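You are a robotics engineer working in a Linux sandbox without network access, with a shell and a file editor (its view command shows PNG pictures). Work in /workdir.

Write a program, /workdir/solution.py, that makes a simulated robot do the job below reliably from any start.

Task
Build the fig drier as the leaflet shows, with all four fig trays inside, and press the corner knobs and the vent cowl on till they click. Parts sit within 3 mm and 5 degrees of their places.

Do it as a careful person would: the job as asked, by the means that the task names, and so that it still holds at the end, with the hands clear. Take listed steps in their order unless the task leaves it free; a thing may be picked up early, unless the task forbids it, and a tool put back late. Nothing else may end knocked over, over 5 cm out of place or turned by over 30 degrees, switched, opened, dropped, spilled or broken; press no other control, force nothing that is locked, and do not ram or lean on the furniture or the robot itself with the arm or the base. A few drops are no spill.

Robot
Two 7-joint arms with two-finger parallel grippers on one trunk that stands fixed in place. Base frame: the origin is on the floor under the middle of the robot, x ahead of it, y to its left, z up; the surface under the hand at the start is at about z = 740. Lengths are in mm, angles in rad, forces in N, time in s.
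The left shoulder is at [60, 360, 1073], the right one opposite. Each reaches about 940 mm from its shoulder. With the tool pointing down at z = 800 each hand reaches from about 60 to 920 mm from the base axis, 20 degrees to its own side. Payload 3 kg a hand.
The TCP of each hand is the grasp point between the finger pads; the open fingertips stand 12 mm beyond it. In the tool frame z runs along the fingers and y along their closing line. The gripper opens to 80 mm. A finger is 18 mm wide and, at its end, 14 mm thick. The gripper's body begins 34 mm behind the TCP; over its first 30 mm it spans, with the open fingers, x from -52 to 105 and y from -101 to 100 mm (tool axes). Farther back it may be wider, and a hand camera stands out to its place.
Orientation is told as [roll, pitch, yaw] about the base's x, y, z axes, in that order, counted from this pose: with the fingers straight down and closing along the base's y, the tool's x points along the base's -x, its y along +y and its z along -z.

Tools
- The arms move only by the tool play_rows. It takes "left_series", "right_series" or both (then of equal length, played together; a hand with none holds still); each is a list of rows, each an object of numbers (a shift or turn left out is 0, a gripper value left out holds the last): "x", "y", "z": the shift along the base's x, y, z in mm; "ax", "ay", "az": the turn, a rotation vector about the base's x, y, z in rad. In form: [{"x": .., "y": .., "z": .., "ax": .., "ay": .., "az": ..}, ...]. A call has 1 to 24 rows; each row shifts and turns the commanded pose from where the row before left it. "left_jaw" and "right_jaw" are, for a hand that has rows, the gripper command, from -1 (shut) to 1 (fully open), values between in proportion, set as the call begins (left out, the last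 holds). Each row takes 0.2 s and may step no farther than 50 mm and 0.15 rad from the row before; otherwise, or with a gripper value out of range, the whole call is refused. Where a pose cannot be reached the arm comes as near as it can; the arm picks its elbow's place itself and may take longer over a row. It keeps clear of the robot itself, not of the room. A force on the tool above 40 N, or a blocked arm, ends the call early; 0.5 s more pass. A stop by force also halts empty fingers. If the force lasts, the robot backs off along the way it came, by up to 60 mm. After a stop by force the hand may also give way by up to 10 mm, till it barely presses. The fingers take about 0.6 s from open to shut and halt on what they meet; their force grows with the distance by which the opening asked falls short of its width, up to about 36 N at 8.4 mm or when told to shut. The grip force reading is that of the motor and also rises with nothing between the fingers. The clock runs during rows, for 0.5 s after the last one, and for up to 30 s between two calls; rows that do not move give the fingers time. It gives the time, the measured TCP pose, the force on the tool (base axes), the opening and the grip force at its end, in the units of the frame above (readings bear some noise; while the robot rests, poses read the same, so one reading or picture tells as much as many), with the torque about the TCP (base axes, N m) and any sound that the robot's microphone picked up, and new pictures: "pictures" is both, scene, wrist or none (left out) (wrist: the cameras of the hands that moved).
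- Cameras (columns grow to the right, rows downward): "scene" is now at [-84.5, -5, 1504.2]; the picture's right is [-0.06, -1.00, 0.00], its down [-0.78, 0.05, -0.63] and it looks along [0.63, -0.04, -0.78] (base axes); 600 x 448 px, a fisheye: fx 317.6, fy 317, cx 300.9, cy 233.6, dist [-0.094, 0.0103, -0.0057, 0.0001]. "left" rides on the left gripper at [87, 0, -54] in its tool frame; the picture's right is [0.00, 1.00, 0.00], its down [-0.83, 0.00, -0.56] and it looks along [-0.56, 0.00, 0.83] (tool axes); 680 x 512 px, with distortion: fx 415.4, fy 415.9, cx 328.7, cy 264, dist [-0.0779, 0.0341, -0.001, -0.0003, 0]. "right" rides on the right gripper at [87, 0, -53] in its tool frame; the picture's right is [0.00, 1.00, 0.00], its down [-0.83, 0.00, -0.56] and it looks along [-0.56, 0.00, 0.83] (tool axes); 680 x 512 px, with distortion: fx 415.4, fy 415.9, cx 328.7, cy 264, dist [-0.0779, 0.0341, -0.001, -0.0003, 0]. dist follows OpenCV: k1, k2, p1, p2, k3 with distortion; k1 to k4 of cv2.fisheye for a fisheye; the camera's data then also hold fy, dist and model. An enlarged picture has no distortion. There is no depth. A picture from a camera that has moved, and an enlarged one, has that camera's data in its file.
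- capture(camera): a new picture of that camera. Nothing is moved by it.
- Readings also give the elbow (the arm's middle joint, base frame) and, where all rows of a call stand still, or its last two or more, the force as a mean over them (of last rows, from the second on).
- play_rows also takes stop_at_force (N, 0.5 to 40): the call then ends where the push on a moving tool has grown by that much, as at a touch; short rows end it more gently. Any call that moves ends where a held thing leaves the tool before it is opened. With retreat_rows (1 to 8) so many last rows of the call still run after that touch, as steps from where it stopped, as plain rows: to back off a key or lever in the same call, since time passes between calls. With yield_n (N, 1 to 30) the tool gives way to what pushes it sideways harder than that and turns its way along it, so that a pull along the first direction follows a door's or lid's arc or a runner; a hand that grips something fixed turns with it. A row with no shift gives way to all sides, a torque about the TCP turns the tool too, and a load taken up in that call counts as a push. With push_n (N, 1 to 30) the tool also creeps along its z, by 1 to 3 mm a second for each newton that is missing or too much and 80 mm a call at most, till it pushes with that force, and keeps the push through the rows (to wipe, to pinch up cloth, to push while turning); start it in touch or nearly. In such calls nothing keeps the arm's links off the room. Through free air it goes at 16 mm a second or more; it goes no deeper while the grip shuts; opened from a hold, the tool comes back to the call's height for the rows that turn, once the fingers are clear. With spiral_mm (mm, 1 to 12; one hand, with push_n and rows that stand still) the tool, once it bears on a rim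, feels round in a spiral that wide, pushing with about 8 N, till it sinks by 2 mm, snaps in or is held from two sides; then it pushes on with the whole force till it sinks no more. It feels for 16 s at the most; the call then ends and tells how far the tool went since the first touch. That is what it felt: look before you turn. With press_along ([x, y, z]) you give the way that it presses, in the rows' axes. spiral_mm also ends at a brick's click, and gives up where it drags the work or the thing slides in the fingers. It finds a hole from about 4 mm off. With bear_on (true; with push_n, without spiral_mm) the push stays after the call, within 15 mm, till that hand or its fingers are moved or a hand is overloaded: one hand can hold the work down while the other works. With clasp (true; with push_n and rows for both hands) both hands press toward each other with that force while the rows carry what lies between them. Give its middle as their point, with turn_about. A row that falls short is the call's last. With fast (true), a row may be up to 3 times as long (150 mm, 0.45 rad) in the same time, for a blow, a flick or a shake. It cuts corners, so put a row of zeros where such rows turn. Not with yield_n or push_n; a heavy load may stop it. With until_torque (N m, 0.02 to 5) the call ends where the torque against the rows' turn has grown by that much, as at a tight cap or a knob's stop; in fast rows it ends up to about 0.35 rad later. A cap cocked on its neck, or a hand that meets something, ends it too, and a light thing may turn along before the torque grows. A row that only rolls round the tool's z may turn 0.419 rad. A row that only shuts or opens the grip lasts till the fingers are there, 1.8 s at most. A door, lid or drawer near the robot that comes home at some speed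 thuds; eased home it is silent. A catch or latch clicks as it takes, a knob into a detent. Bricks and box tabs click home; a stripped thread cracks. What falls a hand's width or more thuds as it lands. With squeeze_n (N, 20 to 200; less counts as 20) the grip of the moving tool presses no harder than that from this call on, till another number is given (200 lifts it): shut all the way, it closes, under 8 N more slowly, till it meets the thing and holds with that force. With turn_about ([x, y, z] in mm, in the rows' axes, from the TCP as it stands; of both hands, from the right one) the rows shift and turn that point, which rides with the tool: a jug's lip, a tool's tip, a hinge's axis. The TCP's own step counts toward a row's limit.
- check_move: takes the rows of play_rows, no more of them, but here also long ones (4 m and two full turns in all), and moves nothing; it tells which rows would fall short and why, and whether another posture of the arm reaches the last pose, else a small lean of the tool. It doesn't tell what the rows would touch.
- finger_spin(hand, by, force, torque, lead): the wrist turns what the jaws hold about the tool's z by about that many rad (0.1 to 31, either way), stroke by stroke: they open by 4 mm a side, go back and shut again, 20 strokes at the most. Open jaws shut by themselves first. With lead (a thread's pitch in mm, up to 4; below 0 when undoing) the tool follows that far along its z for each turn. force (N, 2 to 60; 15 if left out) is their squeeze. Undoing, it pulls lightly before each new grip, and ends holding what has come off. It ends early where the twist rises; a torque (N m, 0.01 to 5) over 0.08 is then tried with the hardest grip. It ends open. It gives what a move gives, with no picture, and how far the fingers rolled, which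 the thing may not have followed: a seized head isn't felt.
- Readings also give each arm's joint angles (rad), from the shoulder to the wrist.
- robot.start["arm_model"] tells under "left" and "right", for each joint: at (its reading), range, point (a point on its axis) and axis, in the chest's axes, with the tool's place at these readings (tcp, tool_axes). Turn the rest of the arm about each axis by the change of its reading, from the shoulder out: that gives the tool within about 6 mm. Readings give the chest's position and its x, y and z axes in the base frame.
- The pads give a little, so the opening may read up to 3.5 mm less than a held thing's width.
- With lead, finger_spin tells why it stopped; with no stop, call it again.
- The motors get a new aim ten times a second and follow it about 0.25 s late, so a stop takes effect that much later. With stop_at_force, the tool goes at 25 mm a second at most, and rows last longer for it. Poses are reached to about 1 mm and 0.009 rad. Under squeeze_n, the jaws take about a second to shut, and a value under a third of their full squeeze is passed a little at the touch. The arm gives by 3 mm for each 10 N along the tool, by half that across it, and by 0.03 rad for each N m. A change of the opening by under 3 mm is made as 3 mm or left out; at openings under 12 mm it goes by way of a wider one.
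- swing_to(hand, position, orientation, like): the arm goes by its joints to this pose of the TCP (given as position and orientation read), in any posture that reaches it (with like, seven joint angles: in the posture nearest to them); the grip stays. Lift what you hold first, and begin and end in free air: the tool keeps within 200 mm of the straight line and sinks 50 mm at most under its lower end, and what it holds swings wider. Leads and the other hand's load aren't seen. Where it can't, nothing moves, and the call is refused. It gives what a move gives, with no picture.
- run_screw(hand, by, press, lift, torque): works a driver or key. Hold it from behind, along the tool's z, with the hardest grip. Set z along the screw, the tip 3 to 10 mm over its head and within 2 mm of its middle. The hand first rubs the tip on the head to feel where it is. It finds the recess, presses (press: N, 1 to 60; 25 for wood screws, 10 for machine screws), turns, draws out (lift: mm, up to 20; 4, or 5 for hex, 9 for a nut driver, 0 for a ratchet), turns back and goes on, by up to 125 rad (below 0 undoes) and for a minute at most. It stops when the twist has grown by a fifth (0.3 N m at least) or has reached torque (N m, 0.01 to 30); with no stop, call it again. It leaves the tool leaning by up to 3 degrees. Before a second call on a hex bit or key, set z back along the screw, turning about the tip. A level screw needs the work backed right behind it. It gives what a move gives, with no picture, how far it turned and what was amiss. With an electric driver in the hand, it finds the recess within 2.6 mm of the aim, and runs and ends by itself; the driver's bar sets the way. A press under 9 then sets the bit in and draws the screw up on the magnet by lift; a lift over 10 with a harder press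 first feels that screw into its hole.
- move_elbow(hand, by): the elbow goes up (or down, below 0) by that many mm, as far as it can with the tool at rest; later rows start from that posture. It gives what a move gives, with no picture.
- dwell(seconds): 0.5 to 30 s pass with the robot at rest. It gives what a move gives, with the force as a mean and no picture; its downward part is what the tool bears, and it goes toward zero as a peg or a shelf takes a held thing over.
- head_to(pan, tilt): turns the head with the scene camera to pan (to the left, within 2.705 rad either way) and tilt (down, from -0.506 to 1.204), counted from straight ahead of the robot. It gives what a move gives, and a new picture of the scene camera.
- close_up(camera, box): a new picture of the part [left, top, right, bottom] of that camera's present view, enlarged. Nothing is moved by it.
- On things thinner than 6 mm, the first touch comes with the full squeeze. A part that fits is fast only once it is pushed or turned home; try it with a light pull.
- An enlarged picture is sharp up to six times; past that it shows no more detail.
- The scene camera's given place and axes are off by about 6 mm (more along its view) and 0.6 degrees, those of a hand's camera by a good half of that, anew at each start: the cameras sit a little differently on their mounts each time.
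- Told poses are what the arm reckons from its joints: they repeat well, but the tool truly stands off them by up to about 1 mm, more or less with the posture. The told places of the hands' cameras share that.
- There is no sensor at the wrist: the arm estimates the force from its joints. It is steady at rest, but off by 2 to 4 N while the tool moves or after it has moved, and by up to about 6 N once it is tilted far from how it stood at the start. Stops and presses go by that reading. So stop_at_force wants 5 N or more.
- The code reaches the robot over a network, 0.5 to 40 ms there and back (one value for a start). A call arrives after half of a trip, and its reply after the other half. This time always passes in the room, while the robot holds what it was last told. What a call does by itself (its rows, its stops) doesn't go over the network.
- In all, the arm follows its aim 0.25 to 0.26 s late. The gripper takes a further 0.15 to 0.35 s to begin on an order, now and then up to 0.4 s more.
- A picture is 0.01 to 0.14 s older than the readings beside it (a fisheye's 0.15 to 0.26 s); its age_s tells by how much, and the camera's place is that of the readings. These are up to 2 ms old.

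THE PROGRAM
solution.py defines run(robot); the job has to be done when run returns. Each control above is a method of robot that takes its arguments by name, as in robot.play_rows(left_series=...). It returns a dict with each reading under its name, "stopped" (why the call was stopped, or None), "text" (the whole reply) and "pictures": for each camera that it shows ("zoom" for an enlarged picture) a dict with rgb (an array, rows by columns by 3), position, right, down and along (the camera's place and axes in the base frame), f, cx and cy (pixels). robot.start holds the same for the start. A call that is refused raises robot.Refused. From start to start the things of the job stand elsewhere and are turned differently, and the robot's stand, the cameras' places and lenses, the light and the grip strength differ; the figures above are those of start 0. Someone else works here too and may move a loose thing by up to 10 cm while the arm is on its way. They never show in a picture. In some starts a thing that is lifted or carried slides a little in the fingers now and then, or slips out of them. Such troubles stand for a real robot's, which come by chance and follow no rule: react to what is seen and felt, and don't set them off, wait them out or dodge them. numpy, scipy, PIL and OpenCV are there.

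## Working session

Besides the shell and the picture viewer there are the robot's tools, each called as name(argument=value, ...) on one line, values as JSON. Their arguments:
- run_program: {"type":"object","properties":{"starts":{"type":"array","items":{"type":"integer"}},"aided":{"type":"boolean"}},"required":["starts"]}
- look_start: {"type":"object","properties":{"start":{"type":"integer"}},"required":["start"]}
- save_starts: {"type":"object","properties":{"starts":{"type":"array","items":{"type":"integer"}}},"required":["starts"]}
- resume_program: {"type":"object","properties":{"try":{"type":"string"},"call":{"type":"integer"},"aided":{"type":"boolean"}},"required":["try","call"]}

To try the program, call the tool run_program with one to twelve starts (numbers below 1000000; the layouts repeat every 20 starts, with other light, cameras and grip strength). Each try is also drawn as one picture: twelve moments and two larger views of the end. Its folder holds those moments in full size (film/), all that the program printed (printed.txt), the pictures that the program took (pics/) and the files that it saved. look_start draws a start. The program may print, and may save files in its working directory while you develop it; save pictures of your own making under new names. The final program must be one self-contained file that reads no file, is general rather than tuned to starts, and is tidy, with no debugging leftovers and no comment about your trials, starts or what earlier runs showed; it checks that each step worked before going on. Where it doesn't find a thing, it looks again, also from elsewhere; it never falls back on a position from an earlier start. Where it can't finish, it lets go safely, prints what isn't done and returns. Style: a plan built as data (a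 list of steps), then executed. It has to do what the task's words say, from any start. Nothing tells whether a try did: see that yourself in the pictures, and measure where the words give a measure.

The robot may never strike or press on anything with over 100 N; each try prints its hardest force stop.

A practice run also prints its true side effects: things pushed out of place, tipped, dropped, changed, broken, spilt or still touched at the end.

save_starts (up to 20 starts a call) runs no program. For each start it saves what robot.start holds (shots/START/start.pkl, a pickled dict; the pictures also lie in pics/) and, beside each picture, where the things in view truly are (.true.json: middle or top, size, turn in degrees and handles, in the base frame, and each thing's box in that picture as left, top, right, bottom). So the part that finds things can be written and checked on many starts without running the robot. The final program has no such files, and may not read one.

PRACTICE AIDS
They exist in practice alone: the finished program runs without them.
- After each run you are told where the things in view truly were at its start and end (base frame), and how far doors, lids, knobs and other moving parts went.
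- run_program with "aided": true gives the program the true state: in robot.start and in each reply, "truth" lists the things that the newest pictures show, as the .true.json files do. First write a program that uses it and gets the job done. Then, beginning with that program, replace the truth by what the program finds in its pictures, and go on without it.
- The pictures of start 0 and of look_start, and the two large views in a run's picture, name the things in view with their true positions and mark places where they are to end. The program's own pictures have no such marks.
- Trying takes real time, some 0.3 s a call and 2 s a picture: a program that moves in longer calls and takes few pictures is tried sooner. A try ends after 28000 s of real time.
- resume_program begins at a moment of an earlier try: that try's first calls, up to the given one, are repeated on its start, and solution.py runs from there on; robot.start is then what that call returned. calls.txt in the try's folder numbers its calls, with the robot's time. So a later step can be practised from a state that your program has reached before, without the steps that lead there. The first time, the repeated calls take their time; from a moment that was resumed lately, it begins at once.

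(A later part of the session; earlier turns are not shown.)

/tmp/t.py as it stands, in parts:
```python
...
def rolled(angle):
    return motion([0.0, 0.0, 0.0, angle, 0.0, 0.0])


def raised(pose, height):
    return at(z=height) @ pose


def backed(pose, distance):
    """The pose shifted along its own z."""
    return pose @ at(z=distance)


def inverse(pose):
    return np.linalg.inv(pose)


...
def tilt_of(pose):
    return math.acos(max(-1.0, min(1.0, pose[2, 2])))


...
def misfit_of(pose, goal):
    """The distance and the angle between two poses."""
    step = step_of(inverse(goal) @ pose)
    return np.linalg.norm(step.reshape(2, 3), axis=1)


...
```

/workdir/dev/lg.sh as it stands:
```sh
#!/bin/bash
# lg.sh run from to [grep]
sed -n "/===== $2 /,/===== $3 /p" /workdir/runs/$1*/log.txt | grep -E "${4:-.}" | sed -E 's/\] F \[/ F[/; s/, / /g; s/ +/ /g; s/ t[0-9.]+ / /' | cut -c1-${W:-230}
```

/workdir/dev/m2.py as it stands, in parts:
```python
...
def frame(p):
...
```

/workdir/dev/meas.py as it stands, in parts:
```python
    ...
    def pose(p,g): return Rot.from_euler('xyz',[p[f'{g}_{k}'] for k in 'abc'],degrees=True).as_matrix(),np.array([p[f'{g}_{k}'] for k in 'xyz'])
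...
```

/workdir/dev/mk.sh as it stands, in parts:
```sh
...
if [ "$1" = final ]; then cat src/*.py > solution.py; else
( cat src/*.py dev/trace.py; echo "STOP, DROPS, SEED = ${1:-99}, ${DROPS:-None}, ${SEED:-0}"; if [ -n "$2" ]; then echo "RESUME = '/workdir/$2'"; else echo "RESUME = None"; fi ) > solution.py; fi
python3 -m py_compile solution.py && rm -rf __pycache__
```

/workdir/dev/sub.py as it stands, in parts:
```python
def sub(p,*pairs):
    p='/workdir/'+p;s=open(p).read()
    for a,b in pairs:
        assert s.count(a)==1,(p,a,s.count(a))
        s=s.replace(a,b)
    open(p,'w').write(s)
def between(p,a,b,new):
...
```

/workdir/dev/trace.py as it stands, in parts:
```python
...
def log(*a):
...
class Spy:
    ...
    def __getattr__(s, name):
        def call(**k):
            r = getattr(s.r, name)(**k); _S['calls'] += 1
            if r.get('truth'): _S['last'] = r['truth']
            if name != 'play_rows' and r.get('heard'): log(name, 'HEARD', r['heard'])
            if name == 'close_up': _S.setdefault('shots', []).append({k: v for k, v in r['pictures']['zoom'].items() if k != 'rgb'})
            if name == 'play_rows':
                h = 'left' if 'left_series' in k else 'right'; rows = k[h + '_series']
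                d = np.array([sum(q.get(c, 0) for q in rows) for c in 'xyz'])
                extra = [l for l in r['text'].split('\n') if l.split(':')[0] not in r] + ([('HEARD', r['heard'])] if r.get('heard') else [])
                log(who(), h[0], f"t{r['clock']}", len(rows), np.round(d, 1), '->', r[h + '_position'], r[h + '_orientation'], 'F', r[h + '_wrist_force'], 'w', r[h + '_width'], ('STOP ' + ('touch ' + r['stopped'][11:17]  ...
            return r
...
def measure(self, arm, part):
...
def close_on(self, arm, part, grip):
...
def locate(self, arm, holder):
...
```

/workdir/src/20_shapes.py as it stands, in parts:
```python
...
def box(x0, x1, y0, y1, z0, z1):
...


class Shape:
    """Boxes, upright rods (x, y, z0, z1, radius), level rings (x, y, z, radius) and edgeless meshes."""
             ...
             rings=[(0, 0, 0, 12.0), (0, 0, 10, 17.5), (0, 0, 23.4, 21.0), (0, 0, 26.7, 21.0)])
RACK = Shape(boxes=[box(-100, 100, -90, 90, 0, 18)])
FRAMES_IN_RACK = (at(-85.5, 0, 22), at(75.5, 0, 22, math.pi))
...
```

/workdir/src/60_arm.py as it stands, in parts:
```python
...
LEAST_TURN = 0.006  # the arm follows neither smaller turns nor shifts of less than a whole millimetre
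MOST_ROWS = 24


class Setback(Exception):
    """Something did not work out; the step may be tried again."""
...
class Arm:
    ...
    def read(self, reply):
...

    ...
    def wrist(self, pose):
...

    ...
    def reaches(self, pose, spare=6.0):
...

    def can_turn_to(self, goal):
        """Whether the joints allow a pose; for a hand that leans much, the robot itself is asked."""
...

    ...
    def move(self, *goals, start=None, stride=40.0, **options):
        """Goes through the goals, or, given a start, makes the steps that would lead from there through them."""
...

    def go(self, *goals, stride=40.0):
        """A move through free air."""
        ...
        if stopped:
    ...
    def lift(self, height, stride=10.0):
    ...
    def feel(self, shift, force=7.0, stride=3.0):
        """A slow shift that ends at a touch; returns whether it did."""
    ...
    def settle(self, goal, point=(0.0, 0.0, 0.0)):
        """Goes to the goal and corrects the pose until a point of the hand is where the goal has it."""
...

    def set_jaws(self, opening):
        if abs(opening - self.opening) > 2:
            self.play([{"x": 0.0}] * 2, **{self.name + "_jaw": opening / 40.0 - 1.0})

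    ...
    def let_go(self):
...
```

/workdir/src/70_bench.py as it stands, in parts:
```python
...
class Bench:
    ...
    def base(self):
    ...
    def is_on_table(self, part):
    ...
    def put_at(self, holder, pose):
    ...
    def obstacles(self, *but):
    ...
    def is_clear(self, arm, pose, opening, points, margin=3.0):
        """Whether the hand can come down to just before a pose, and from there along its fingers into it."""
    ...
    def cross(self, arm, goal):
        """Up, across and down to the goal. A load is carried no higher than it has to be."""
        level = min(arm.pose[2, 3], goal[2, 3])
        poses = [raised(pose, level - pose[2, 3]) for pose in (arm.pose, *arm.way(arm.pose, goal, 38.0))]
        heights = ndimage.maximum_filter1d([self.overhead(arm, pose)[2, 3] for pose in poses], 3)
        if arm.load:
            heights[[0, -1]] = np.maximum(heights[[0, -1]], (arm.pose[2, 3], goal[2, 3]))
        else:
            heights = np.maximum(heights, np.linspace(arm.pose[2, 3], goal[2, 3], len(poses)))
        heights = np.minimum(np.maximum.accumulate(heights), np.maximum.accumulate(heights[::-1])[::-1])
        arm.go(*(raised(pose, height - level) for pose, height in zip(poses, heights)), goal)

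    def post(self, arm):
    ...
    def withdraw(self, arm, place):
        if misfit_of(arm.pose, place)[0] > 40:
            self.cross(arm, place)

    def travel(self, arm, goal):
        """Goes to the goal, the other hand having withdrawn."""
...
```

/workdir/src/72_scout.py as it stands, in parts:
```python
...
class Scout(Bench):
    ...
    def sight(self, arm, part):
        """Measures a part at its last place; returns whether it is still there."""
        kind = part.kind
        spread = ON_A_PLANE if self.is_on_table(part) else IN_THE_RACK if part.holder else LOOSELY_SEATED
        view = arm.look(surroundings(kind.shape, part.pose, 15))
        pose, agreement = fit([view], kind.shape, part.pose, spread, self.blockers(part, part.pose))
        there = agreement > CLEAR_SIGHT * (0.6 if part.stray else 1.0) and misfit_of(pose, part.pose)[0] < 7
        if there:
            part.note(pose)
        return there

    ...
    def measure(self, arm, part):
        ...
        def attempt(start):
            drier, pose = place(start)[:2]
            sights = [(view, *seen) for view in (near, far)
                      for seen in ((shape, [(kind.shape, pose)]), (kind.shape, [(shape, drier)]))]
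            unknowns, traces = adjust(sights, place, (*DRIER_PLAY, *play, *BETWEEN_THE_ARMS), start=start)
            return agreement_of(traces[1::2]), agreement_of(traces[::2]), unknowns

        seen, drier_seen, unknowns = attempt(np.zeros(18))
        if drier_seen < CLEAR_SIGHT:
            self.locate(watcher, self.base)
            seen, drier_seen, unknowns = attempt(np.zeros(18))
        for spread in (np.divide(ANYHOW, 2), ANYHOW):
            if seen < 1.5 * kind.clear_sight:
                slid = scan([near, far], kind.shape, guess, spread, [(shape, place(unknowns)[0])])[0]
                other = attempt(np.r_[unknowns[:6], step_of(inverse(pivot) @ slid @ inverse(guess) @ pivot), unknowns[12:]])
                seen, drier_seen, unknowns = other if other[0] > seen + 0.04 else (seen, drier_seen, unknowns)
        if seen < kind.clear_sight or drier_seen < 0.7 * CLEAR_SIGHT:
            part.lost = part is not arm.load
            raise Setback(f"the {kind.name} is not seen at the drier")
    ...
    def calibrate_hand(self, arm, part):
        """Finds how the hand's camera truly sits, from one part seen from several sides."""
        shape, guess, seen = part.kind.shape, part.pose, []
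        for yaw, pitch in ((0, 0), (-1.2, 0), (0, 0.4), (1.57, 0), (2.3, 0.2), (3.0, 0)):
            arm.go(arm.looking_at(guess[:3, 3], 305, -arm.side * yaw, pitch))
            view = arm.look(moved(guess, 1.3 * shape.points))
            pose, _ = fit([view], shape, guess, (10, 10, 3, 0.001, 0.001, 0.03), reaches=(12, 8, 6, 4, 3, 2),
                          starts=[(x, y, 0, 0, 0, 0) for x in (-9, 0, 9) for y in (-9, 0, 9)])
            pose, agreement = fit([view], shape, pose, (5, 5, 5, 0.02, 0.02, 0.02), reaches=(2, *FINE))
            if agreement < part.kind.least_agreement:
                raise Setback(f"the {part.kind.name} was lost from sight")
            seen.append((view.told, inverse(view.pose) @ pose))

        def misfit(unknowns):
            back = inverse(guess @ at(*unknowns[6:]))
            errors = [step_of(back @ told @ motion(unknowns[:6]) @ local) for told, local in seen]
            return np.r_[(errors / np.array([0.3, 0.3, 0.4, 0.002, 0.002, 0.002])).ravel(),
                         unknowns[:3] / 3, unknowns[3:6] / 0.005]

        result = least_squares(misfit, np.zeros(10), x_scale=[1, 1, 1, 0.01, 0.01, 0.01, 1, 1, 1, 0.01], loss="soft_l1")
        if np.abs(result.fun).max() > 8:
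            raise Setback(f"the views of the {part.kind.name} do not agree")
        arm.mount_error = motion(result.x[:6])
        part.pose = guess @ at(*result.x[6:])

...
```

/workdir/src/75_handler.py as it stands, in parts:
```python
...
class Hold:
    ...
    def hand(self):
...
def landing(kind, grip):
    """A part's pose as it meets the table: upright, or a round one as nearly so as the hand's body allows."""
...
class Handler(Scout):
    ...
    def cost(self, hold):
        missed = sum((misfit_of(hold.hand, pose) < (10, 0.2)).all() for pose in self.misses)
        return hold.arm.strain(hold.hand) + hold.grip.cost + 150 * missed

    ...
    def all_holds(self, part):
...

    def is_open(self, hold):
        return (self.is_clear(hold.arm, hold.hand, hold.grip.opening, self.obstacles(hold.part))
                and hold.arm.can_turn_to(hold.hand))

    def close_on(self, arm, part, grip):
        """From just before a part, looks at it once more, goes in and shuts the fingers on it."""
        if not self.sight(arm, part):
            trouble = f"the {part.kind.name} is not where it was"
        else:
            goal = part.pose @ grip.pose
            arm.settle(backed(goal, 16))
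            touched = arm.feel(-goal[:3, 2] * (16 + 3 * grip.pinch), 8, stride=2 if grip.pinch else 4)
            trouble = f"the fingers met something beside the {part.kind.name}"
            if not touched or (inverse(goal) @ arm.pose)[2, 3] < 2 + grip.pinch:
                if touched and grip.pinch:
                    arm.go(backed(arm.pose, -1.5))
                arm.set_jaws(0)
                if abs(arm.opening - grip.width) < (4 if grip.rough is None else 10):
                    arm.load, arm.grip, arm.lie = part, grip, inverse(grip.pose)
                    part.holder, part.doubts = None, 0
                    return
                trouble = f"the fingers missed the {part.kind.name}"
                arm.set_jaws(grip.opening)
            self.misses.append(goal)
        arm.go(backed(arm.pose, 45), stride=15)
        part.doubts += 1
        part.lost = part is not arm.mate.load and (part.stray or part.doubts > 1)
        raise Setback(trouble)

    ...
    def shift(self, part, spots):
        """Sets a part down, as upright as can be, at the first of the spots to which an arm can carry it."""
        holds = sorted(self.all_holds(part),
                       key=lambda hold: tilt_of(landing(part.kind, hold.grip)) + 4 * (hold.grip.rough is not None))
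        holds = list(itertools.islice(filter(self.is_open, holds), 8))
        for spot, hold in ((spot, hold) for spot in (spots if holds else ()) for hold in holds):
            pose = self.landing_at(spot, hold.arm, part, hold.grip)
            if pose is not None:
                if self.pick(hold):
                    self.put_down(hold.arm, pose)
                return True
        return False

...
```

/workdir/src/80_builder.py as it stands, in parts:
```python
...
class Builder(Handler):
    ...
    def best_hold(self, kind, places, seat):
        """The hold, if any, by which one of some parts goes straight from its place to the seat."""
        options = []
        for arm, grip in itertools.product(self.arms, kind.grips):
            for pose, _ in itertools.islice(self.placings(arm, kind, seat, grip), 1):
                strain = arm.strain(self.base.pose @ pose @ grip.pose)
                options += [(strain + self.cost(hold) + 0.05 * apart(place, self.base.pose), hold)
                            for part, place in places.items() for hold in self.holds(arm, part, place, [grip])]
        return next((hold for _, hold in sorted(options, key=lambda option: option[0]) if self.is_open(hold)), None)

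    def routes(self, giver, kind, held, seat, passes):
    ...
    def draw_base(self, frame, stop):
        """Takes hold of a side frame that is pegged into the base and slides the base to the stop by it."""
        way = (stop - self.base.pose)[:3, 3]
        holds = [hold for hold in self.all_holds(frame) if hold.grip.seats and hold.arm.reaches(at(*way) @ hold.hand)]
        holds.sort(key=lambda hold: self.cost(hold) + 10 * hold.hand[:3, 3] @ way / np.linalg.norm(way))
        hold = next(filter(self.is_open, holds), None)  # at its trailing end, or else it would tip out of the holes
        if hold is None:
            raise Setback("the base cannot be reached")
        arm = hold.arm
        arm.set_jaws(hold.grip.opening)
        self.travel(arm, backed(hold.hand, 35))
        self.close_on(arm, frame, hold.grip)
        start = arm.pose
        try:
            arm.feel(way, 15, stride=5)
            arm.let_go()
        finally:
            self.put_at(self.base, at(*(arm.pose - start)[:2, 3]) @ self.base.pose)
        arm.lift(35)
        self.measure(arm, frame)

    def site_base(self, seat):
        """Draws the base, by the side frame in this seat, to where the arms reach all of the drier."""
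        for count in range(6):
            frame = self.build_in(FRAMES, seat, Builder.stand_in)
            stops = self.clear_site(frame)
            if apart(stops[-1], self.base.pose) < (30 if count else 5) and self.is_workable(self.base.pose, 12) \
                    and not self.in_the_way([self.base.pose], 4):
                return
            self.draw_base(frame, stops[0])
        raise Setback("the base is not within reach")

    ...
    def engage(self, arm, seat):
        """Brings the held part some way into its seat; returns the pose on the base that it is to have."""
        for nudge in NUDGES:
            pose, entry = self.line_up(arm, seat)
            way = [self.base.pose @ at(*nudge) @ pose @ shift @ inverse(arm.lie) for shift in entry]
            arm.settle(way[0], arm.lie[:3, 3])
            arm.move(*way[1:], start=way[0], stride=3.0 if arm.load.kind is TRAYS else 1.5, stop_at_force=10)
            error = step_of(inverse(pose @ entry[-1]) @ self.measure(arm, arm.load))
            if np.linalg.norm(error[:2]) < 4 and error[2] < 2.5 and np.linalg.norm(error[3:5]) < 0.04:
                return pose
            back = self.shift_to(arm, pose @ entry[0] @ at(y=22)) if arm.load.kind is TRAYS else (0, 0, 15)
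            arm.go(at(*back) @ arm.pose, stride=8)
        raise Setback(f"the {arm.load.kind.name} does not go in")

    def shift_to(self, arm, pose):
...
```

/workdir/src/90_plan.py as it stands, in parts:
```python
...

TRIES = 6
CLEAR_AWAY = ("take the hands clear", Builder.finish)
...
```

View /workdir/pics/m.png

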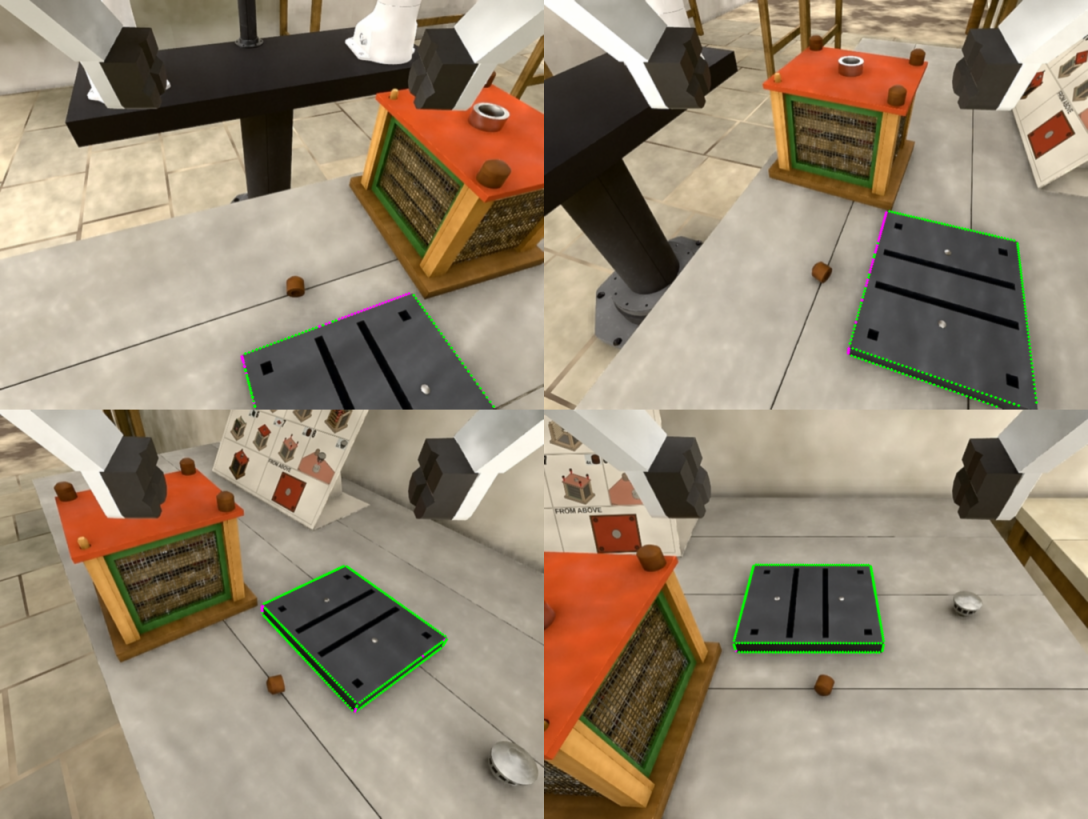

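```bash
cd /workdir && W=220 dev/lg.sh 028_start10 12 13 'pick|close_on|grip|!!!|STOP' | head -60; W=220 dev/lg.sh 028_start10 18 19 'pick|close_on|grip|!!!|STOP' | head -24
```

```text
302 set_jaws<pick l 2 [0. 0. 0.] -> [794.2 586.9 972.4] [-0.002 -0.006 -0.997 F[0.6 -1.1 0.3] w 28.3 
303 grip left fig tray 1 tilt 0.00
304 fit sight<close_on TRAY q=0.65 [824.7 537.5 741.0 -0.1 0.2 122.8] d [0.8 -0.2 0.6 0.1 0.2 -0.1] true [824.0 537.0] z740.0 yaw-57.0 tilt0
305 settle<close_on l 1 [ 0.3 1.4 -18.5] -> [776.9 507.0 774.0] [-0.003 -0.002 -0.997 F[0.3 0.3 -0.8] w 28.3 
306 feel<close_on l 5 [ 0. -0. -16.] -> [777.3 506.8 758.8] [-0.003 -0.002 -0.995 F[0.6 1.2 -1.4] w 28.3 
307 set_jaws<close_on l 2 [0. 0. 0.] -> [777.4 506.8 758.7] [-0.002 -0.002 -0.995 F[0.7 1.2 -1.9] w 6.3 
308 pick<fetch l 3 [ 0. 0. 30.] -> [776.5 507.0 788.1] [-0.005 -0.002 -0.995 F[-0.6 0.9 -2.0] w 6.3 
309 cross<travel l 20 [-115.5 -213.7 115.9] -> [748.7 456.0 804.7] [0.001 -0.004 -1.529 F[-0.2 1.0 -0.6] w 0.0 STOP stopped in row 5 (left hand): the held thing left the tool; the commanded pose is now the measured one 
310 !!! slide fig tray 4 in: the fig tray slipped out of the fingers
323 !!! inspect fig tray True q [66.6 66.6 32.9 32.4] mid [806.7 495.5 749.3] tilt 0 true [806.0 497.0] z740.0 yaw-70.0 tilt0 9s
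326 set_jaws<pick l 2 [0. 0. 0.] -> [330.6 619.5 1050.2] [0.006 0.004 0.0 F[-0.3 0.6 -2.9] w 28.1 
328 grip left fig tray 0 tilt 0.00
329 fit sight<close_on TRAY q=0.68 [808.1 495.2 743.4 0.1 0.0 109.7] d [-0.8 -1.2 3.1 -0.1 -0.2 0.1] true [806.0 497.0] z740.0 yaw-70.0 tilt0
330 settle<close_on l 1 [ 1.4 -1.1 -16.8] -> [753.9 475.6 775.3] [-0.002 -0.002 1.915 F[0.9 0.3 -0.6] w 28.1 
331 settle<close_on l 1 [0. 0. 1.] -> [753.7 475.4 776.7] [-0.002 0.0 1.915 F[0.8 -0.2 -1.4] w 28.1 
332 settle<close_on l 1 [1. 0. 0.] -> [754.5 475.5 776.6] [-0.002 -0.002 1.915 F[0.8 0.5 0.2] w 28.1 
333 feel<close_on l 4 [ -0. 0. -16.] -> [755.1 475.4 760.5] [-0.002 0.0 1.915 F[0.2 -0.3 -1.2] w 28.1 
334 set_jaws<close_on l 2 [0. 0. 0.] -> [755.1 475.4 760.6] [-0.002 0.0 1.916 F[0.6 -0.2 -0.9] w 6.3 
335 pick<fetch l 3 [ 0. 0. 30.] -> [754.6 475.2 790.1] [0.002 0.0 1.915 F[0.0 0.7 -3.2] w 6.3 
336 cross<travel l 19 [ -93.6 -181.9 113.9] -> [737.5 441.4 803.3] [-0.005 0.004 1.541 F[0.6 0.8 -0.4] w 0.0 STOP stopped in row 4 (left hand): the held thing left the tool; the commanded pose is now the measured one 
337 !!! slide fig tray 4 in: the fig tray slipped out of the fingers
350 !!! inspect fig tray True q [57.5 57.5 32.2 31.5] mid [803.6 474.0 749.7] tilt 0 true [803.0 474.0] z740.0 yaw-79.0 tilt0 10s
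353 set_jaws<pick l 2 [0. 0. 0.] -> [330.4 619.8 1050.3] [-0.001 0.002 0.002 F[-0.4 -0.7 -0.4] w 28.3 
355 grip left fig tray 0 tilt 0.00
356 fit sight<close_on TRAY q=0.31 [804.7 470.7 743.1 -0.1 0.0 100.6] d [-3.4 -0.5 2.3 -0.0 -0.1 0.1] true [827.0 513.0] z740.0 yaw-83.0 tilt0
357 settle<close_on l 1 [ 1.3 -4.2 -18. ] -> [748.2 460.1 775.3] [-0.002 0.002 1.753 F[-0.8 -0.8 -0.8] w 28.3 
358 settle<close_on l 1 [0. 0. 1.] -> [748.3 460.3 776.1] [0.002 0.007 1.752 F[-0.1 0.3 0.1] w 28.3 
359 settle<close_on l 1 [0. 0. 0.] -> [748.4 460.2 776.1] [0.0 -0.002 1.752 F[0.3 1.2 -0.1] w 28.3 
360 feel<close_on l 5 [ 0. -0. -16.] -> [748.3 460.8 759.8] [0.0 -0.002 1.752 F[0.2 0.6 0.0] w 28.3 
361 set_jaws<close_on l 2 [0. 0. 0.] -> [748.1 460.8 760.7] [0.0 -0.002 1.752 F[-0.1 1.1 -0.8] w 0.0 
362 set_jaws<close_on l 2 [0. 0. 0.] -> [748.1 460.8 760.7] [0.0 -0.002 1.752 F[0.0 1.0 -0.7] w 27.9 
363 close_on<close_on l 4 [ 0. -0.1 45. ] -> [748.3 460.7 805.1] [0.0 -0.002 1.752 F[0.9 1.0 -1.2] w 27.9 
363 !!! slide fig tray 4 in: the fingers missed the fig tray
376 !!! inspect fig tray True q [67.5 67.5 33.8 32.7] mid [842.7 539.2 750.2] tilt 0 true [842.0 540.0] z740.0 yaw-90.0 tilt0 10s
379 set_jaws<pick l 2 [0. 0. 0.] -> [329.9 619.8 1050.4] [0.0 0.002 0.003 F[1.7 1.1 -0.5] w 28.3 
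381 grip left fig tray 0 tilt 0.00
382 fit sight<close_on TRAY q=0.67 [842.7 538.6 742.2 0.1 -0.1 89.8] d [-0.6 -0.0 1.0 -0.0 -0.2 0.1] true [842.0 540.0] z740.0 yaw-90.0 tilt0
383 settle<close_on l 1 [ -0.7 -1.4 -17.7] -> [786.4 538.3 774.5] [0.007 -0.005 1.565 F[-0.4 1.0 0.2] w 28.3 
384 settle<close_on l 1 [-1. 0. 1.] -> [785.2 538.4 775.8] [-0.003 -0.005 1.566 F[0.3 1.0 0.0] w 28.3 
385 feel<close_on l 5 [ -0. 0. -16.] -> [785.4 538.5 760.0] [-0.002 -0.005 1.567 F[0.3 0.8 -1.6] w 28.3 
386 set_jaws<close_on l 2 [0. 0. 0.] -> [785.4 538.5 760.0] [-0.002 -0.005 1.567 F[0.2 0.4 -2.2] w 6.3 
387 pick<fetch l 3 [ 0. 0. 30.] -> [785.7 538.2 789.9] [-0.002 -0.005 1.567 F[-0.3 1.3 -1.9] w 0.0 STOP stopped in row 3 (left hand): the held thing left the tool; the commanded pose is now the measured one 
388 !!! slide fig tray 4 in: the fig tray slipped out of the fingers
401 !!! inspect fig tray True q [65.1 65.1 32.3 29.2] mid [841.1 537.9 750.5] tilt 0 true [840.0 539.0] z740.0 yaw-90.0 tilt0 10s
404 set_jaws<pick l 2 [0. 0. 0.] -> [330.9 619.7 1050.5] [0.003 0.005 -0.002 F[-0.9 0.0 0.1] w 27.9 
406 grip left fig tray 0 tilt 0.00
407 fit sight<close_on TRAY q=0.68 [840.7 537.7 741.9 0.1 -0.1 89.4] d [-0.2 0.4 0.4 0.0 -0.2 0.1] true [840.0 539.0] z740.0 yaw-90.0 tilt0
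408 settle<close_on l 1 [ -0.4 -0.1 -18.4] -> [783.3 537.9 775.0] [-0.002 -0.001 1.562 F[0.6 0.0 -1.0] w 27.9 
409 feel<close_on l 4 [ -0. 0. -16.] -> [783.4 538.9 759.1] [-0.002 -0.003 1.564 F[1.4 0.3 0.4] w 27.9 
410 set_jaws<close_on l 2 [0. 0. 0.] -> [783.4 538.8 759.0] [-0.002 -0.003 1.564 F[1.4 0.1 0.4] w 6.3 
411 pick<fetch l 3 [ 0. 0. 30.] -> [783.6 538.7 788.3] [0.002 -0.003 1.564 F[1.7 0.0 -2.3] w 6.3 
584 set_jaws<pick r 2 [0. 0. 0.] -> [569.7 135.5 966.3] [0.0 0.007 0.726 F[-1.0 -0.5 -0.3] w 79.8 
587 set_jaws<pick r 2 [0. 0. 0.] -> [775.1 -357.9 973.0] [0.0 0.0 0.417 F[0.2 0.3 0.6] w 41.8 
588 grip right corner knob 20 tilt 0.00
589 fit sight<close_on KNOB q=0.71 [829.1 -332.8 740.6 0.0 -0.0 24.0] d [0.3 -0.1 -0.1 0.0 -0.0 0.0] true [828.0 -332.0] z740.0 yaw22.0 tilt0
590 settle<close_on r 2 [ -0.3 -0.6 -20.4] -> [829.1 -332.6 770.4] [0.0 0.0 0.424 F[1.8 -0.4 1.2] w 41.8 
591 settle<close_on r 1 [0. 0. 1.] -> [829.3 -332.8 771.6] [0.0 -0.002 0.426 F[1.6 -0.6 0.6] w 41.8 
592 settle<close_on r 1 [0. 0. 0.] -> [829.3 -332.7 771.6] [0.0 -0.002 0.417 F[1.8 -0.3 0.7] w 41.8 
593 feel<close_on r 4 [ 0. 0. -16.] -> [829.2 -333.3 756.2] [0.0 -0.002 0.417 F[1.0 0.1 0.3] w 41.8 
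594 set_jaws<close_on r 2 [0. 0. 0.] -> [829.2 -333.3 755.7] [0.0 -0.002 0.417 F[1.0 0.1 0.3] w 21.2 
595 pick<fetch r 3 [ 0. 0. 30.] -> [828.9 -332.9 786.2] [0.0 -0.002 0.417 F[0.3 -0.2 -1.1] w 21.2 
596 cross<travel r 18 [-267.3 332.4 170.1] -> [655.2 -118.3 919.5] [-0.002 0.003 0.611 F[0.3 0.2 0.7] w 0.0 STOP stopped in row 12 (right hand): the held thing left the tool; the commanded pose is now the measured one [(
597 !!! press corner knob 4 on till it clicks: the corner knob slipped out of the fingers
624 !!! inspect corner knob True q [53.3 53.2 53.2 53.1] mid [680.4 -141.9 746.8] tilt 180 true [680.0 -141.0] z740.0 yaw22.0 tilt0 34s
628 set_jaws<pick r 2 [0. 0. 0.] -> [331.1 -621.1 1051.0] [0.004 -0.002 -0.007 F[-0.2 0.6 1.0] w 41.8 
630 grip right corner knob 40 tilt 0.15
631 fit sight<close_on KNOB q=0.66 [680.3 -141.7 756.3 -23.4 177.5 0.1] d [0.0 0.2 0.4 -0.1 -0.6 -0.0] true [680.0 -141.0] z740.0 yaw22.0 tilt0
632 settle<close_on r 1 [ 1.6 0.7 -18.2] -> [675.5 -142.0 770.9] [-0.003 -0.155 0.262 F[0.0 0.5 0.6] w 41.8 
633 settle<close_on r 1 [ 1. -1. 0.] -> [677.4 -143.7 771.0] [-0.003 -0.157 0.264 F[0.2 0.6 0.6] w 41.8 
634 settle<close_on r 1 [-1. 1. 0.] -> [676.4 -142.8 770.9] [-0.003 -0.157 0.262 F[0.9 0.6 0.4] w 41.8 
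635 feel<close_on r 4 [ 2.5 0.6 -15.8] -> [679.0 -141.8 755.2] [-0.003 -0.155 0.262 F[0.7 0.6 1.6] w 41.8 
636 set_jaws<close_on r 2 [0. 0. 0.] -> [678.8 -141.5 755.2] [-0.004 -0.155 0.269 F[0.9 0.5 1.7] w 21.2 
637 pick<shift r 3 [ 0. 0. 30.] -> [678.8 -141.7 784.9] [-0.004 -0.155 0.269 F[0.3 -0.3 -0.3] w 21.2 
642 feel<put_down r 11 [ 0. 0. -22.] -> [688.1 -179.8 758.2] [0.009 0.858 2.889 F[1.2 1.2 1.6] w 21.2 STOP touch row 11 
671 !!! inspect corner knob True q [57.9 57.5 57.5 56.9] mid [687.1 -178.2 752.2] tilt 91 true [686.0 -178.0] z738.0 yaw-109.0 tilt90 39s
```

```bash
cd /workdir && python3 - <<'EOF'
exec(open('dev/sub.py').read())
sub('src/20_shapes.py',('RACK = Shape(boxes=[box(-100, 100, -90, 90, 0, 18)])','RACK = Shape(boxes=[box(-105, 101, -89, 89, 0, 22)])'))
sub('src/60_arm.py',('''MOST_ROWS = 24
''','''MOST_ROWS = 24
PLAIN_POSTURE = [0.0, 0.0, 0.0, 2.3, 0.0, 1.0]
'''),
('''    def set_jaws(self, opening):''','''    def raise_elbow(self):
        """Brings an elbow that has sunk to one side back up, so that the forearm comes down from above."""
        sideways = np.cross(UP, self.wrist(self.pose) - self.shoulder)
        if abs((self.reply[self.name + "_elbow"] - self.shoulder) @ sideways) > 120 * np.linalg.norm(sideways):
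            self.read(self.robot.move_elbow(hand=self.name, by=200))

    def untwist(self):
        """Swings the arm, far from everything, back into its plain posture if its upper arm has twisted."""
        joints = list(self.reply[self.name + "_joint angles"])
        if abs(joints[2]) > 0.8:
            try:
                self.read(self.robot.swing_to(hand=self.name, position=self.reply[self.name + "_position"],
                                              orientation=self.reply[self.name + "_orientation"],
                                              like=PLAIN_POSTURE + joints[6:]))
            except self.robot.Refused:
                self.raise_elbow()

    def set_jaws(self, opening):'''))
sub('src/70_bench.py',('''        arm.go(*(raised(pose, height - level) for pose, height in zip(poses, heights)), goal)
''','''        arm.go(*(raised(pose, height - level) for pose, height in zip(poses, heights)))
        arm.raise_elbow()
        if arm.pose[2, 3] > goal[2, 3] + 2:
            arm.go(goal)
'''),
('''            self.cross(arm, place)
''','''            self.cross(arm, place)
            arm.untwist()
'''))
sub('src/72_scout.py',('''        if np.abs(result.fun).max() > 8:''','''        if np.abs(result.fun.reshape(-1, 6)[:, :3]).max() > 8:'''),
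('''        there = agreement > CLEAR_SIGHT * (0.6 if part.stray else 1.0) and misfit_of(pose, part.pose)[0] < 7
''','''        least = CLEAR_SIGHT * (0.6 if part.stray and not self.is_on_table(part) else 1.0)
        there = agreement > least and misfit_of(pose, part.pose)[0] < 7
'''),
('''        if drier_seen < CLEAR_SIGHT:
            self.locate(watcher, self.base)
''','''        if drier_seen < 1.25 * CLEAR_SIGHT:
            on_base = inverse(self.base.pose) @ guess
            self.locate(watcher, self.base)
            if part is not arm.load:
                pivot = guess = self.base.pose @ on_base
'''))
sub('src/75_handler.py',('(10, 0.2)).all()','(10, 0.5)).all()'),
('''    def is_open(self, hold):
        return (self.is_clear(hold.arm, hold.hand, hold.grip.opening, self.obstacles(hold.part))
                and hold.arm.can_turn_to(hold.hand))
''','''    def is_open(self, hold, margin=3.0):
        return (self.is_clear(hold.arm, hold.hand, hold.grip.opening, self.obstacles(hold.part), margin)
                and hold.arm.can_turn_to(hold.hand))

    def open_holds(self, holds):
        """The first few holds that are open, those ahead that leave the hand room to spare."""
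        return sorted(itertools.islice(filter(self.is_open, holds), 8), key=lambda hold: not self.is_open(hold, 7.0))
'''),
('''            arm.settle(backed(goal, 16))
            touched = arm.feel(-goal[:3, 2] * (16 + 3 * grip.pinch), 8, stride=2 if grip.pinch else 4)
''','''            arm.settle(backed(goal, 26))
            touched = arm.feel(-goal[:3, 2] * (26 + 3 * grip.pinch), 8, stride=2 if grip.pinch else 4)
'''),
('''        holds = sorted(self.all_holds(part),
                       key=lambda hold: tilt_of(landing(part.kind, hold.grip)) + 4 * (hold.grip.rough is not None))
        holds = list(itertools.islice(filter(self.is_open, holds), 8))
''','''        holds = self.open_holds(sorted(self.all_holds(part), key=lambda hold: tilt_of(landing(part.kind, hold.grip))
                                       + 4 * (hold.grip.rough is not None)))
'''))
sub('src/80_builder.py',('''        return next((hold for _, hold in sorted(options, key=lambda option: option[0]) if self.is_open(hold)), None)
''','''        return next(iter(self.open_holds(hold for _, hold in sorted(options, key=lambda option: option[0]))), None)
'''),
('''            arm.go(at(*back) @ arm.pose, stride=8)
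''','''            arm.go(at(*back) @ arm.pose, stride=8)
            self.locate(arm.mate, self.base)
'''))
between('src/80_builder.py','''        way = (stop - self.base.pose)[:3, 3]''','''    def site_base''','''        way = (stop - self.base.pose)[:3, 3]
        heading = way / np.linalg.norm(way)
        holds = [hold for hold in self.all_holds(frame) if hold.grip.seats and hold.arm.reaches(at(*way) @ hold.hand)]
        holds.sort(key=lambda hold: self.cost(hold) + 10 * hold.hand[:3, 3] @ heading)
        hold = next(filter(self.is_open, holds), None)  # at its trailing end, or else it would tip out of the holes
        if hold is None:
            raise Setback("the base cannot be reached")
        arm = hold.arm
        arm.set_jaws(hold.grip.opening)
        self.travel(arm, backed(hold.hand, 35))
        self.close_on(arm, frame, hold.grip)
        start = arm.pose
        braced = start @ rolled(0.14 * np.cross(heading, UP) @ start[:3, 0])  # this keeps the frame upright
        try:
            arm.move(at(*way / 4) @ braced, at(*way) @ braced, stride=5, stop_at_force=15)
            arm.go(at(*(arm.pose - start)[:3, 3]) @ start)
            arm.let_go()
        finally:
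            self.put_at(self.base, at(*(arm.pose - start)[:2, 3]) @ self.base.pose)
        arm.lift(35)
        self.locate(arm.mate, self.base)
        frame.pose = self.base.pose @ frame.seat
        self.measure(arm, frame)

''')
sub('src/90_plan.py',('TRIES = 6','TRIES = 10'))
sub('dev/trace.py',("""            if name == 'close_up':""","""            if name in ('move_elbow', 'swing_to'): log(name, k['hand'][0], f"t{r['clock']}", r[k['hand'] + '_position'], r[k['hand'] + '_elbow'], r[k['hand'] + '_joint angles'], r['stopped'] or '')
            if name == 'close_up':"""))
EOF
grep -n "RACK_MARKS" -A4 src/40_finding.py | head; dev/mk.sh 99; python3 dev/names.py
```

```text
48:RACK_MARKS = [("not light", circle(12, 100, 4)), ("green", spread_out(144, (25, 0))),
49-              ("green", spread_out(144, (25, 40), (25, 72))), ("wood", spread_out(163, (80, 0), (80, 40), (80, 74))),
50-              ("green", [point for z in (40, 80, 120) for point in spread_out(z, (25, 75))]),
51-              ("not light", spread_out(18, (100, 84), (50, 84), (0, 84)))]
52-KNOB_MARKS = [("brown", [(0, 0, 10)]), ("brown", [(0, 7, 10), (0, -7, 10), (8, 0, 6), (-3, 0, 17)]),
undefined set()
unused {'__post_init__'}
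unknown attrs set()
long [1227, 1487, 1722] lines 2053
```

run_program(starts=[9,12,10,15,16], aided=true)

```text
start 9: the program ran to its end; ended at 284 s after 137 calls; force stops 0; side effects: none; picture: runs/033_start9/film.png
truly, at the start (base frame, mm): drier base middle [865.0, -41.0, 749.0], turned -1.0 degrees; side frame middle [835.0, -186.0, 835.0], turned 90.0 degrees; side frame middle [835.0, -334.0, 835.0], turned -90.0 degrees; fly screen middle [835.0, -230.0, 815.0], turned 0.0 degrees; fly screen middle [835.0, -280.0, 815.0], turned 0.0 degrees; fig tray middle [586.0, 148.0, 749.0], turned 83.0 degrees; fig tray middle [623.0, 350.0, 749.0], turned -122.0 degrees; fig tray middle [827.0, 189.0, 749.0], turned -112.0 degrees; fig tray middle [836.0, 372.0, 749.0], turned -83.0 degrees; drier roof middle [648.0, -199.0, 752.0], turned -91.0 degrees; corner knob middle [708.0, -422.0, 750.0], turned 74.0 degrees; corner knob middle [629.0, -331.0, 750.0], turned -73.0 degrees; corner knob middle [688.0, -534.0, 750.0], turned -91.0 degrees; corner knob middle [667.0, -376.0, 750.0], turned -45.0 degrees; vent cowl middle [891.0, -473.0, 758.0], turned 64.0 degrees
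truly, at the end (base frame, mm): drier base middle [865.0, -41.0, 749.0], turned -1.0 degrees; side frame middle [835.0, -186.0, 835.0], turned 90.0 degrees; side frame middle [835.0, -334.0, 835.0], turned -90.0 degrees; fly screen middle [835.0, -230.0, 815.0], turned 0.0 degrees; fly screen middle [835.0, -280.0, 815.0], turned 0.0 degrees; fig tray middle [586.0, 148.0, 749.0], turned 83.0 degrees; fig tray middle [623.0, 350.0, 749.0], turned -122.0 degrees; fig tray middle [834.0, 192.0, 749.0], turned 180.0 degrees; fig tray middle [836.0, 372.0, 749.0], turned -83.0 degrees; drier roof middle [648.0, -199.0, 752.0], turned -91.0 degrees
clear a place to build at: the fig tray slipped out of the fingers
clear a place to build at: the fig tray slipped out of the fingers
clear a place to build at: there is no room for the fig tray
clear a place to build at: there is no room for the fig tray
clear a place to build at: there is no room for the fig tray
clear a place to build at: there is no room for the fig tray
clear a place to build at: there is no room for the fig tray
clear a place to build at: there is no room for the fig tray
clear a place to build at: there is no room for the fig tray
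clear a place to build at: there is no room for the fig tray
FAILED at 4 clear a place to build at

start 12: the program ran to its end; ended at 695 s after 478 calls; force stops 0; side effects: none; picture: runs/033_start12/film.png
truly, at the start (base frame, mm): drier base middle [792.0, -1.0, 749.0], turned -91.0 degrees; side frame middle [835.0, -186.0, 835.0], turned 90.0 degrees; side frame middle [835.0, -334.0, 835.0], turned -90.0 degrees; fly screen middle [835.0, -230.0, 815.0], turned 0.0 degrees; fly screen middle [835.0, -280.0, 815.0], turned 0.0 degrees; fig tray middle [671.0, 240.0, 749.0], turned -93.0 degrees; fig tray middle [646.0, 429.0, 749.0], turned 153.0 degrees; fig tray middle [594.0, -31.0, 749.0], turned -84.0 degrees; fig tray middle [825.0, 415.0, 749.0], turned 99.0 degrees; drier roof middle [625.0, -243.0, 752.0], turned -94.0 degrees; corner knob middle [601.0, -389.0, 750.0], turned 172.0 degrees; corner knob middle [764.0, -563.0, 750.0], turned 121.0 degrees; corner knob middle [742.0, -394.0, 750.0], turned 171.0 degrees; vent cowl middle [772.0, -484.0, 758.0], turned 130.0 degrees
truly, at the end (base frame, mm): drier base middle [649.0, 0.0, 749.0], turned -93.0 degrees; side frame middle [653.0, 78.0, 831.0], turned 87.0 degrees; side frame middle [644.0, -78.0, 831.0], turned -93.0 degrees; fly screen middle [581.0, 4.0, 828.0], turned 86.0 degrees; fly screen middle [716.0, -4.0, 828.0], turned 87.0 degrees; fig tray middle [651.0, -2.0, 783.0], turned -94.0 degrees; fig tray middle [650.0, 0.0, 815.0], turned 87.0 degrees; fig tray middle [650.0, -1.0, 879.0], turned -93.0 degrees; fig tray middle [651.0, -1.0, 847.0], turned 86.0 degrees; drier roof middle [648.0, 0.0, 912.0], turned -94.0 degrees; corner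 knob middle [855.0, -142.0, 750.0], turned -80.0 degrees; corner knob middle [585.0, 88.0, 918.0], turned -147.0 degrees; corner knob middle [575.0, -80.0, 918.0], turned 167.0 degrees; corner knob middle [721.0, 80.0, 918.0], turned 163.0 degrees; vent cowl middle [772.0, -484.0, 758.0], turned 130.0 degrees
press corner knob 4 on till it clicks: no corner knob can be reached
press corner knob 4 on till it clicks: no corner knob can be reached
press corner knob 4 on till it clicks: no corner knob can be reached
press corner knob 4 on till it clicks: no corner knob can be reached
press corner knob 4 on till it clicks: no corner knob can be reached
press corner knob 4 on till it clicks: no corner knob can be reached
press corner knob 4 on till it clicks: no corner knob can be reached
press corner knob 4 on till it clicks: no corner knob can be reached
press corner knob 4 on till it clicks: no corner knob can be reached
press corner knob 4 on till it clicks: no corner knob can be reached
FAILED at 18 press corner knob 4 on till it clicks

start 10: the program ran to its end; ended at 804 s after 571 calls; force stops 0; side effects: none; picture: runs/033_start10/film.png
truly, at the start (base frame, mm): drier base middle [791.0, 110.0, 749.0], turned -4.0 degrees; side frame middle [835.0, -86.0, 835.0], turned 90.0 degrees; side frame middle [835.0, -234.0, 835.0], turned -90.0 degrees; fly screen middle [835.0, -130.0, 815.0], turned 0.0 degrees; fly screen middle [835.0, -180.0, 815.0], turned 0.0 degrees; fig tray middle [628.0, 323.0, 749.0], turned -26.0 degrees; fig tray middle [611.0, 510.0, 749.0], turned 104.0 degrees; fig tray middle [844.0, 341.0, 749.0], turned -87.0 degrees; fig tray middle [824.0, 537.0, 749.0], turned -57.0 degrees; drier roof middle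 [634.0, -170.0, 752.0], turned -87.0 degrees; corner knob middle [637.0, -347.0, 750.0], turned -68.0 degrees; corner knob middle [828.0, -332.0, 750.0], turned 22.0 degrees; corner knob middle [781.0, -335.0, 750.0], turned -162.0 degrees; corner knob middle [671.0, -401.0, 750.0], turned -142.0 degrees; vent cowl middle [828.0, -399.0, 758.0], turned -22.0 degrees
truly, at the end (base frame, mm): drier base middle [643.0, 56.0, 749.0], turned -6.0 degrees; side frame middle [566.0, 64.0, 831.0], turned 174.0 degrees; side frame middle [719.0, 47.0, 831.0], turned -6.0 degrees; fly screen middle [650.0, 122.0, 828.0], turned -6.0 degrees; fly screen middle [636.0, -11.0, 828.0], turned -6.0 degrees; fig tray middle [642.0, 55.0, 783.0], turned -6.0 degrees; fig tray middle [643.0, 55.0, 847.0], turned -6.0 degrees; fig tray middle [642.0, 54.0, 815.0], turned 174.0 degrees; fig tray middle [641.0, 53.0, 879.0], turned 174.0 degrees; drier roof middle [643.0, 55.0, 912.0], turned -6.0 degrees; corner knob middle [732.0, 114.0, 918.0], turned -34.0 degrees; corner knob middle [552.0, -3.0, 918.0], turned 21.0 degrees; corner knob middle [718.0, -21.0, 918.0], turned -146.0 degrees; corner knob middle [567.0, 132.0, 918.0], turned -106.0 degrees; vent cowl middle [643.0, 55.0, 932.0], turned 26.0 degrees
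slide fig tray 3 in: the fig tray slipped out of the fingers
built

start 15: the program ran to its end; ended at 816 s after 561 calls; force stops 0; side effects: none; picture: runs/033_start15/film.png
truly, at the start (base frame, mm): drier base middle [771.0, 49.0, 749.0], turned -89.0 degrees; side frame middle [835.0, -136.0, 835.0], turned 90.0 degrees; side frame middle [835.0, -284.0, 835.0], turned -90.0 degrees; fly screen middle [835.0, -180.0, 815.0], turned 0.0 degrees; fly screen middle [835.0, -230.0, 815.0], turned 0.0 degrees; fig tray middle [627.0, 307.0, 749.0], turned -60.0 degrees; fig tray middle [626.0, 550.0, 749.0], turned -49.0 degrees; fig tray middle [861.0, 266.0, 749.0], turned -89.0 degrees; fig tray middle [856.0, 447.0, 749.0], turned -71.0 degrees; drier roof middle [621.0, -200.0, 752.0], turned -94.0 degrees; corner knob middle [636.0, -7.0, 750.0], turned -165.0 degrees; corner knob middle [709.0, -492.0, 750.0], turned 155.0 degrees; corner knob middle [590.0, -466.0, 750.0], turned -45.0 degrees; corner knob middle [636.0, -358.0, 750.0], turned -101.0 degrees; vent cowl middle [657.0, -426.0, 758.0], turned 33.0 degrees
truly, at the end (base frame, mm): drier base middle [646.0, 29.0, 749.0], turned -90.0 degrees; side frame middle [645.0, 107.0, 831.0], turned 90.0 degrees; side frame middle [646.0, -49.0, 831.0], turned -90.0 degrees; fly screen middle [579.0, 29.0, 828.0], turned 90.0 degrees; fig tray middle [648.0, 30.0, 783.0], turned -90.0 degrees; fig tray middle [648.0, 30.0, 879.0], turned -90.0 degrees; fig tray middle [648.0, 29.0, 815.0], turned -90.0 degrees; fig tray middle [647.0, 30.0, 847.0], turned -90.0 degrees; drier roof middle [645.0, 29.0, 912.0], turned -90.0 degrees; corner knob middle [577.0,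 113.0, 918.0], turned -149.0 degrees; corner knob middle [578.0, -55.0, 918.0], turned -9.0 degrees; corner knob middle [713.0, 114.0, 918.0], turned -45.0 degrees; vent cowl middle [645.0, 29.0, 932.0], turned 65.0 degrees
slide fig tray 2 in: the fig tray slipped out of the fingers
built

start 16: the program ran to its end; ended at 794 s after 553 calls; force stops 0; side effects: none; picture: runs/033_start16/film.png
truly, at the start (base frame, mm): drier base middle [698.0, 100.0, 749.0], turned -175.0 degrees; side frame middle [835.0, -86.0, 835.0], turned 90.0 degrees; side frame middle [835.0, -234.0, 835.0], turned -90.0 degrees; fly screen middle [835.0, -130.0, 815.0], turned 0.0 degrees; fly screen middle [835.0, -180.0, 815.0], turned 0.0 degrees; fig tray middle [616.0, 337.0, 749.0], turned 165.0 degrees; fig tray middle [609.0, 509.0, 749.0], turned -100.0 degrees; fig tray middle [806.0, 343.0, 749.0], turned -110.0 degrees; fig tray middle [782.0, 579.0, 749.0], turned 177.0 degrees; drier roof middle [640.0, -144.0, 752.0], turned -79.0 degrees; corner knob middle [662.0, -367.0, 750.0], turned -12.0 degrees; corner knob middle [534.0, 6.0, 750.0], turned 135.0 degrees; corner knob middle [585.0, -303.0, 750.0], turned -148.0 degrees; vent cowl middle [761.0, -342.0, 758.0], turned 51.0 degrees
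truly, at the end (base frame, mm): drier base middle [621.0, 80.0, 749.0], turned -175.0 degrees; side frame middle [545.0, 72.0, 831.0], turned -175.0 degrees; side frame middle [698.0, 88.0, 831.0], turned 5.0 degrees; fly screen middle [616.0, 147.0, 828.0], turned 5.0 degrees; fig tray middle [623.0, 79.0, 783.0], turned -175.0 degrees; fig tray middle [622.0, 78.0, 847.0], turned -174.0 degrees; fig tray middle [622.0, 79.0, 815.0], turned -174.0 degrees; fig tray middle [623.0, 78.0, 879.0], turned -174.0 degrees; drier roof middle [622.0, 80.0, 912.0], turned 6.0 degrees; corner knob middle [545.0, 4.0, 918.0], turned 124.0 degrees; corner knob middle [532.0, 140.0, 918.0], turned 36.0 degrees; corner knob middle [699.0, 156.0, 918.0], turned 138.0 degrees; corner knob middle [711.0, 20.0, 918.0], turned -118.0 degrees; vent cowl middle [622.0, 80.0, 932.0], turned 79.0 degrees
clear a place to build at: the corner knob is not where it was
built
```

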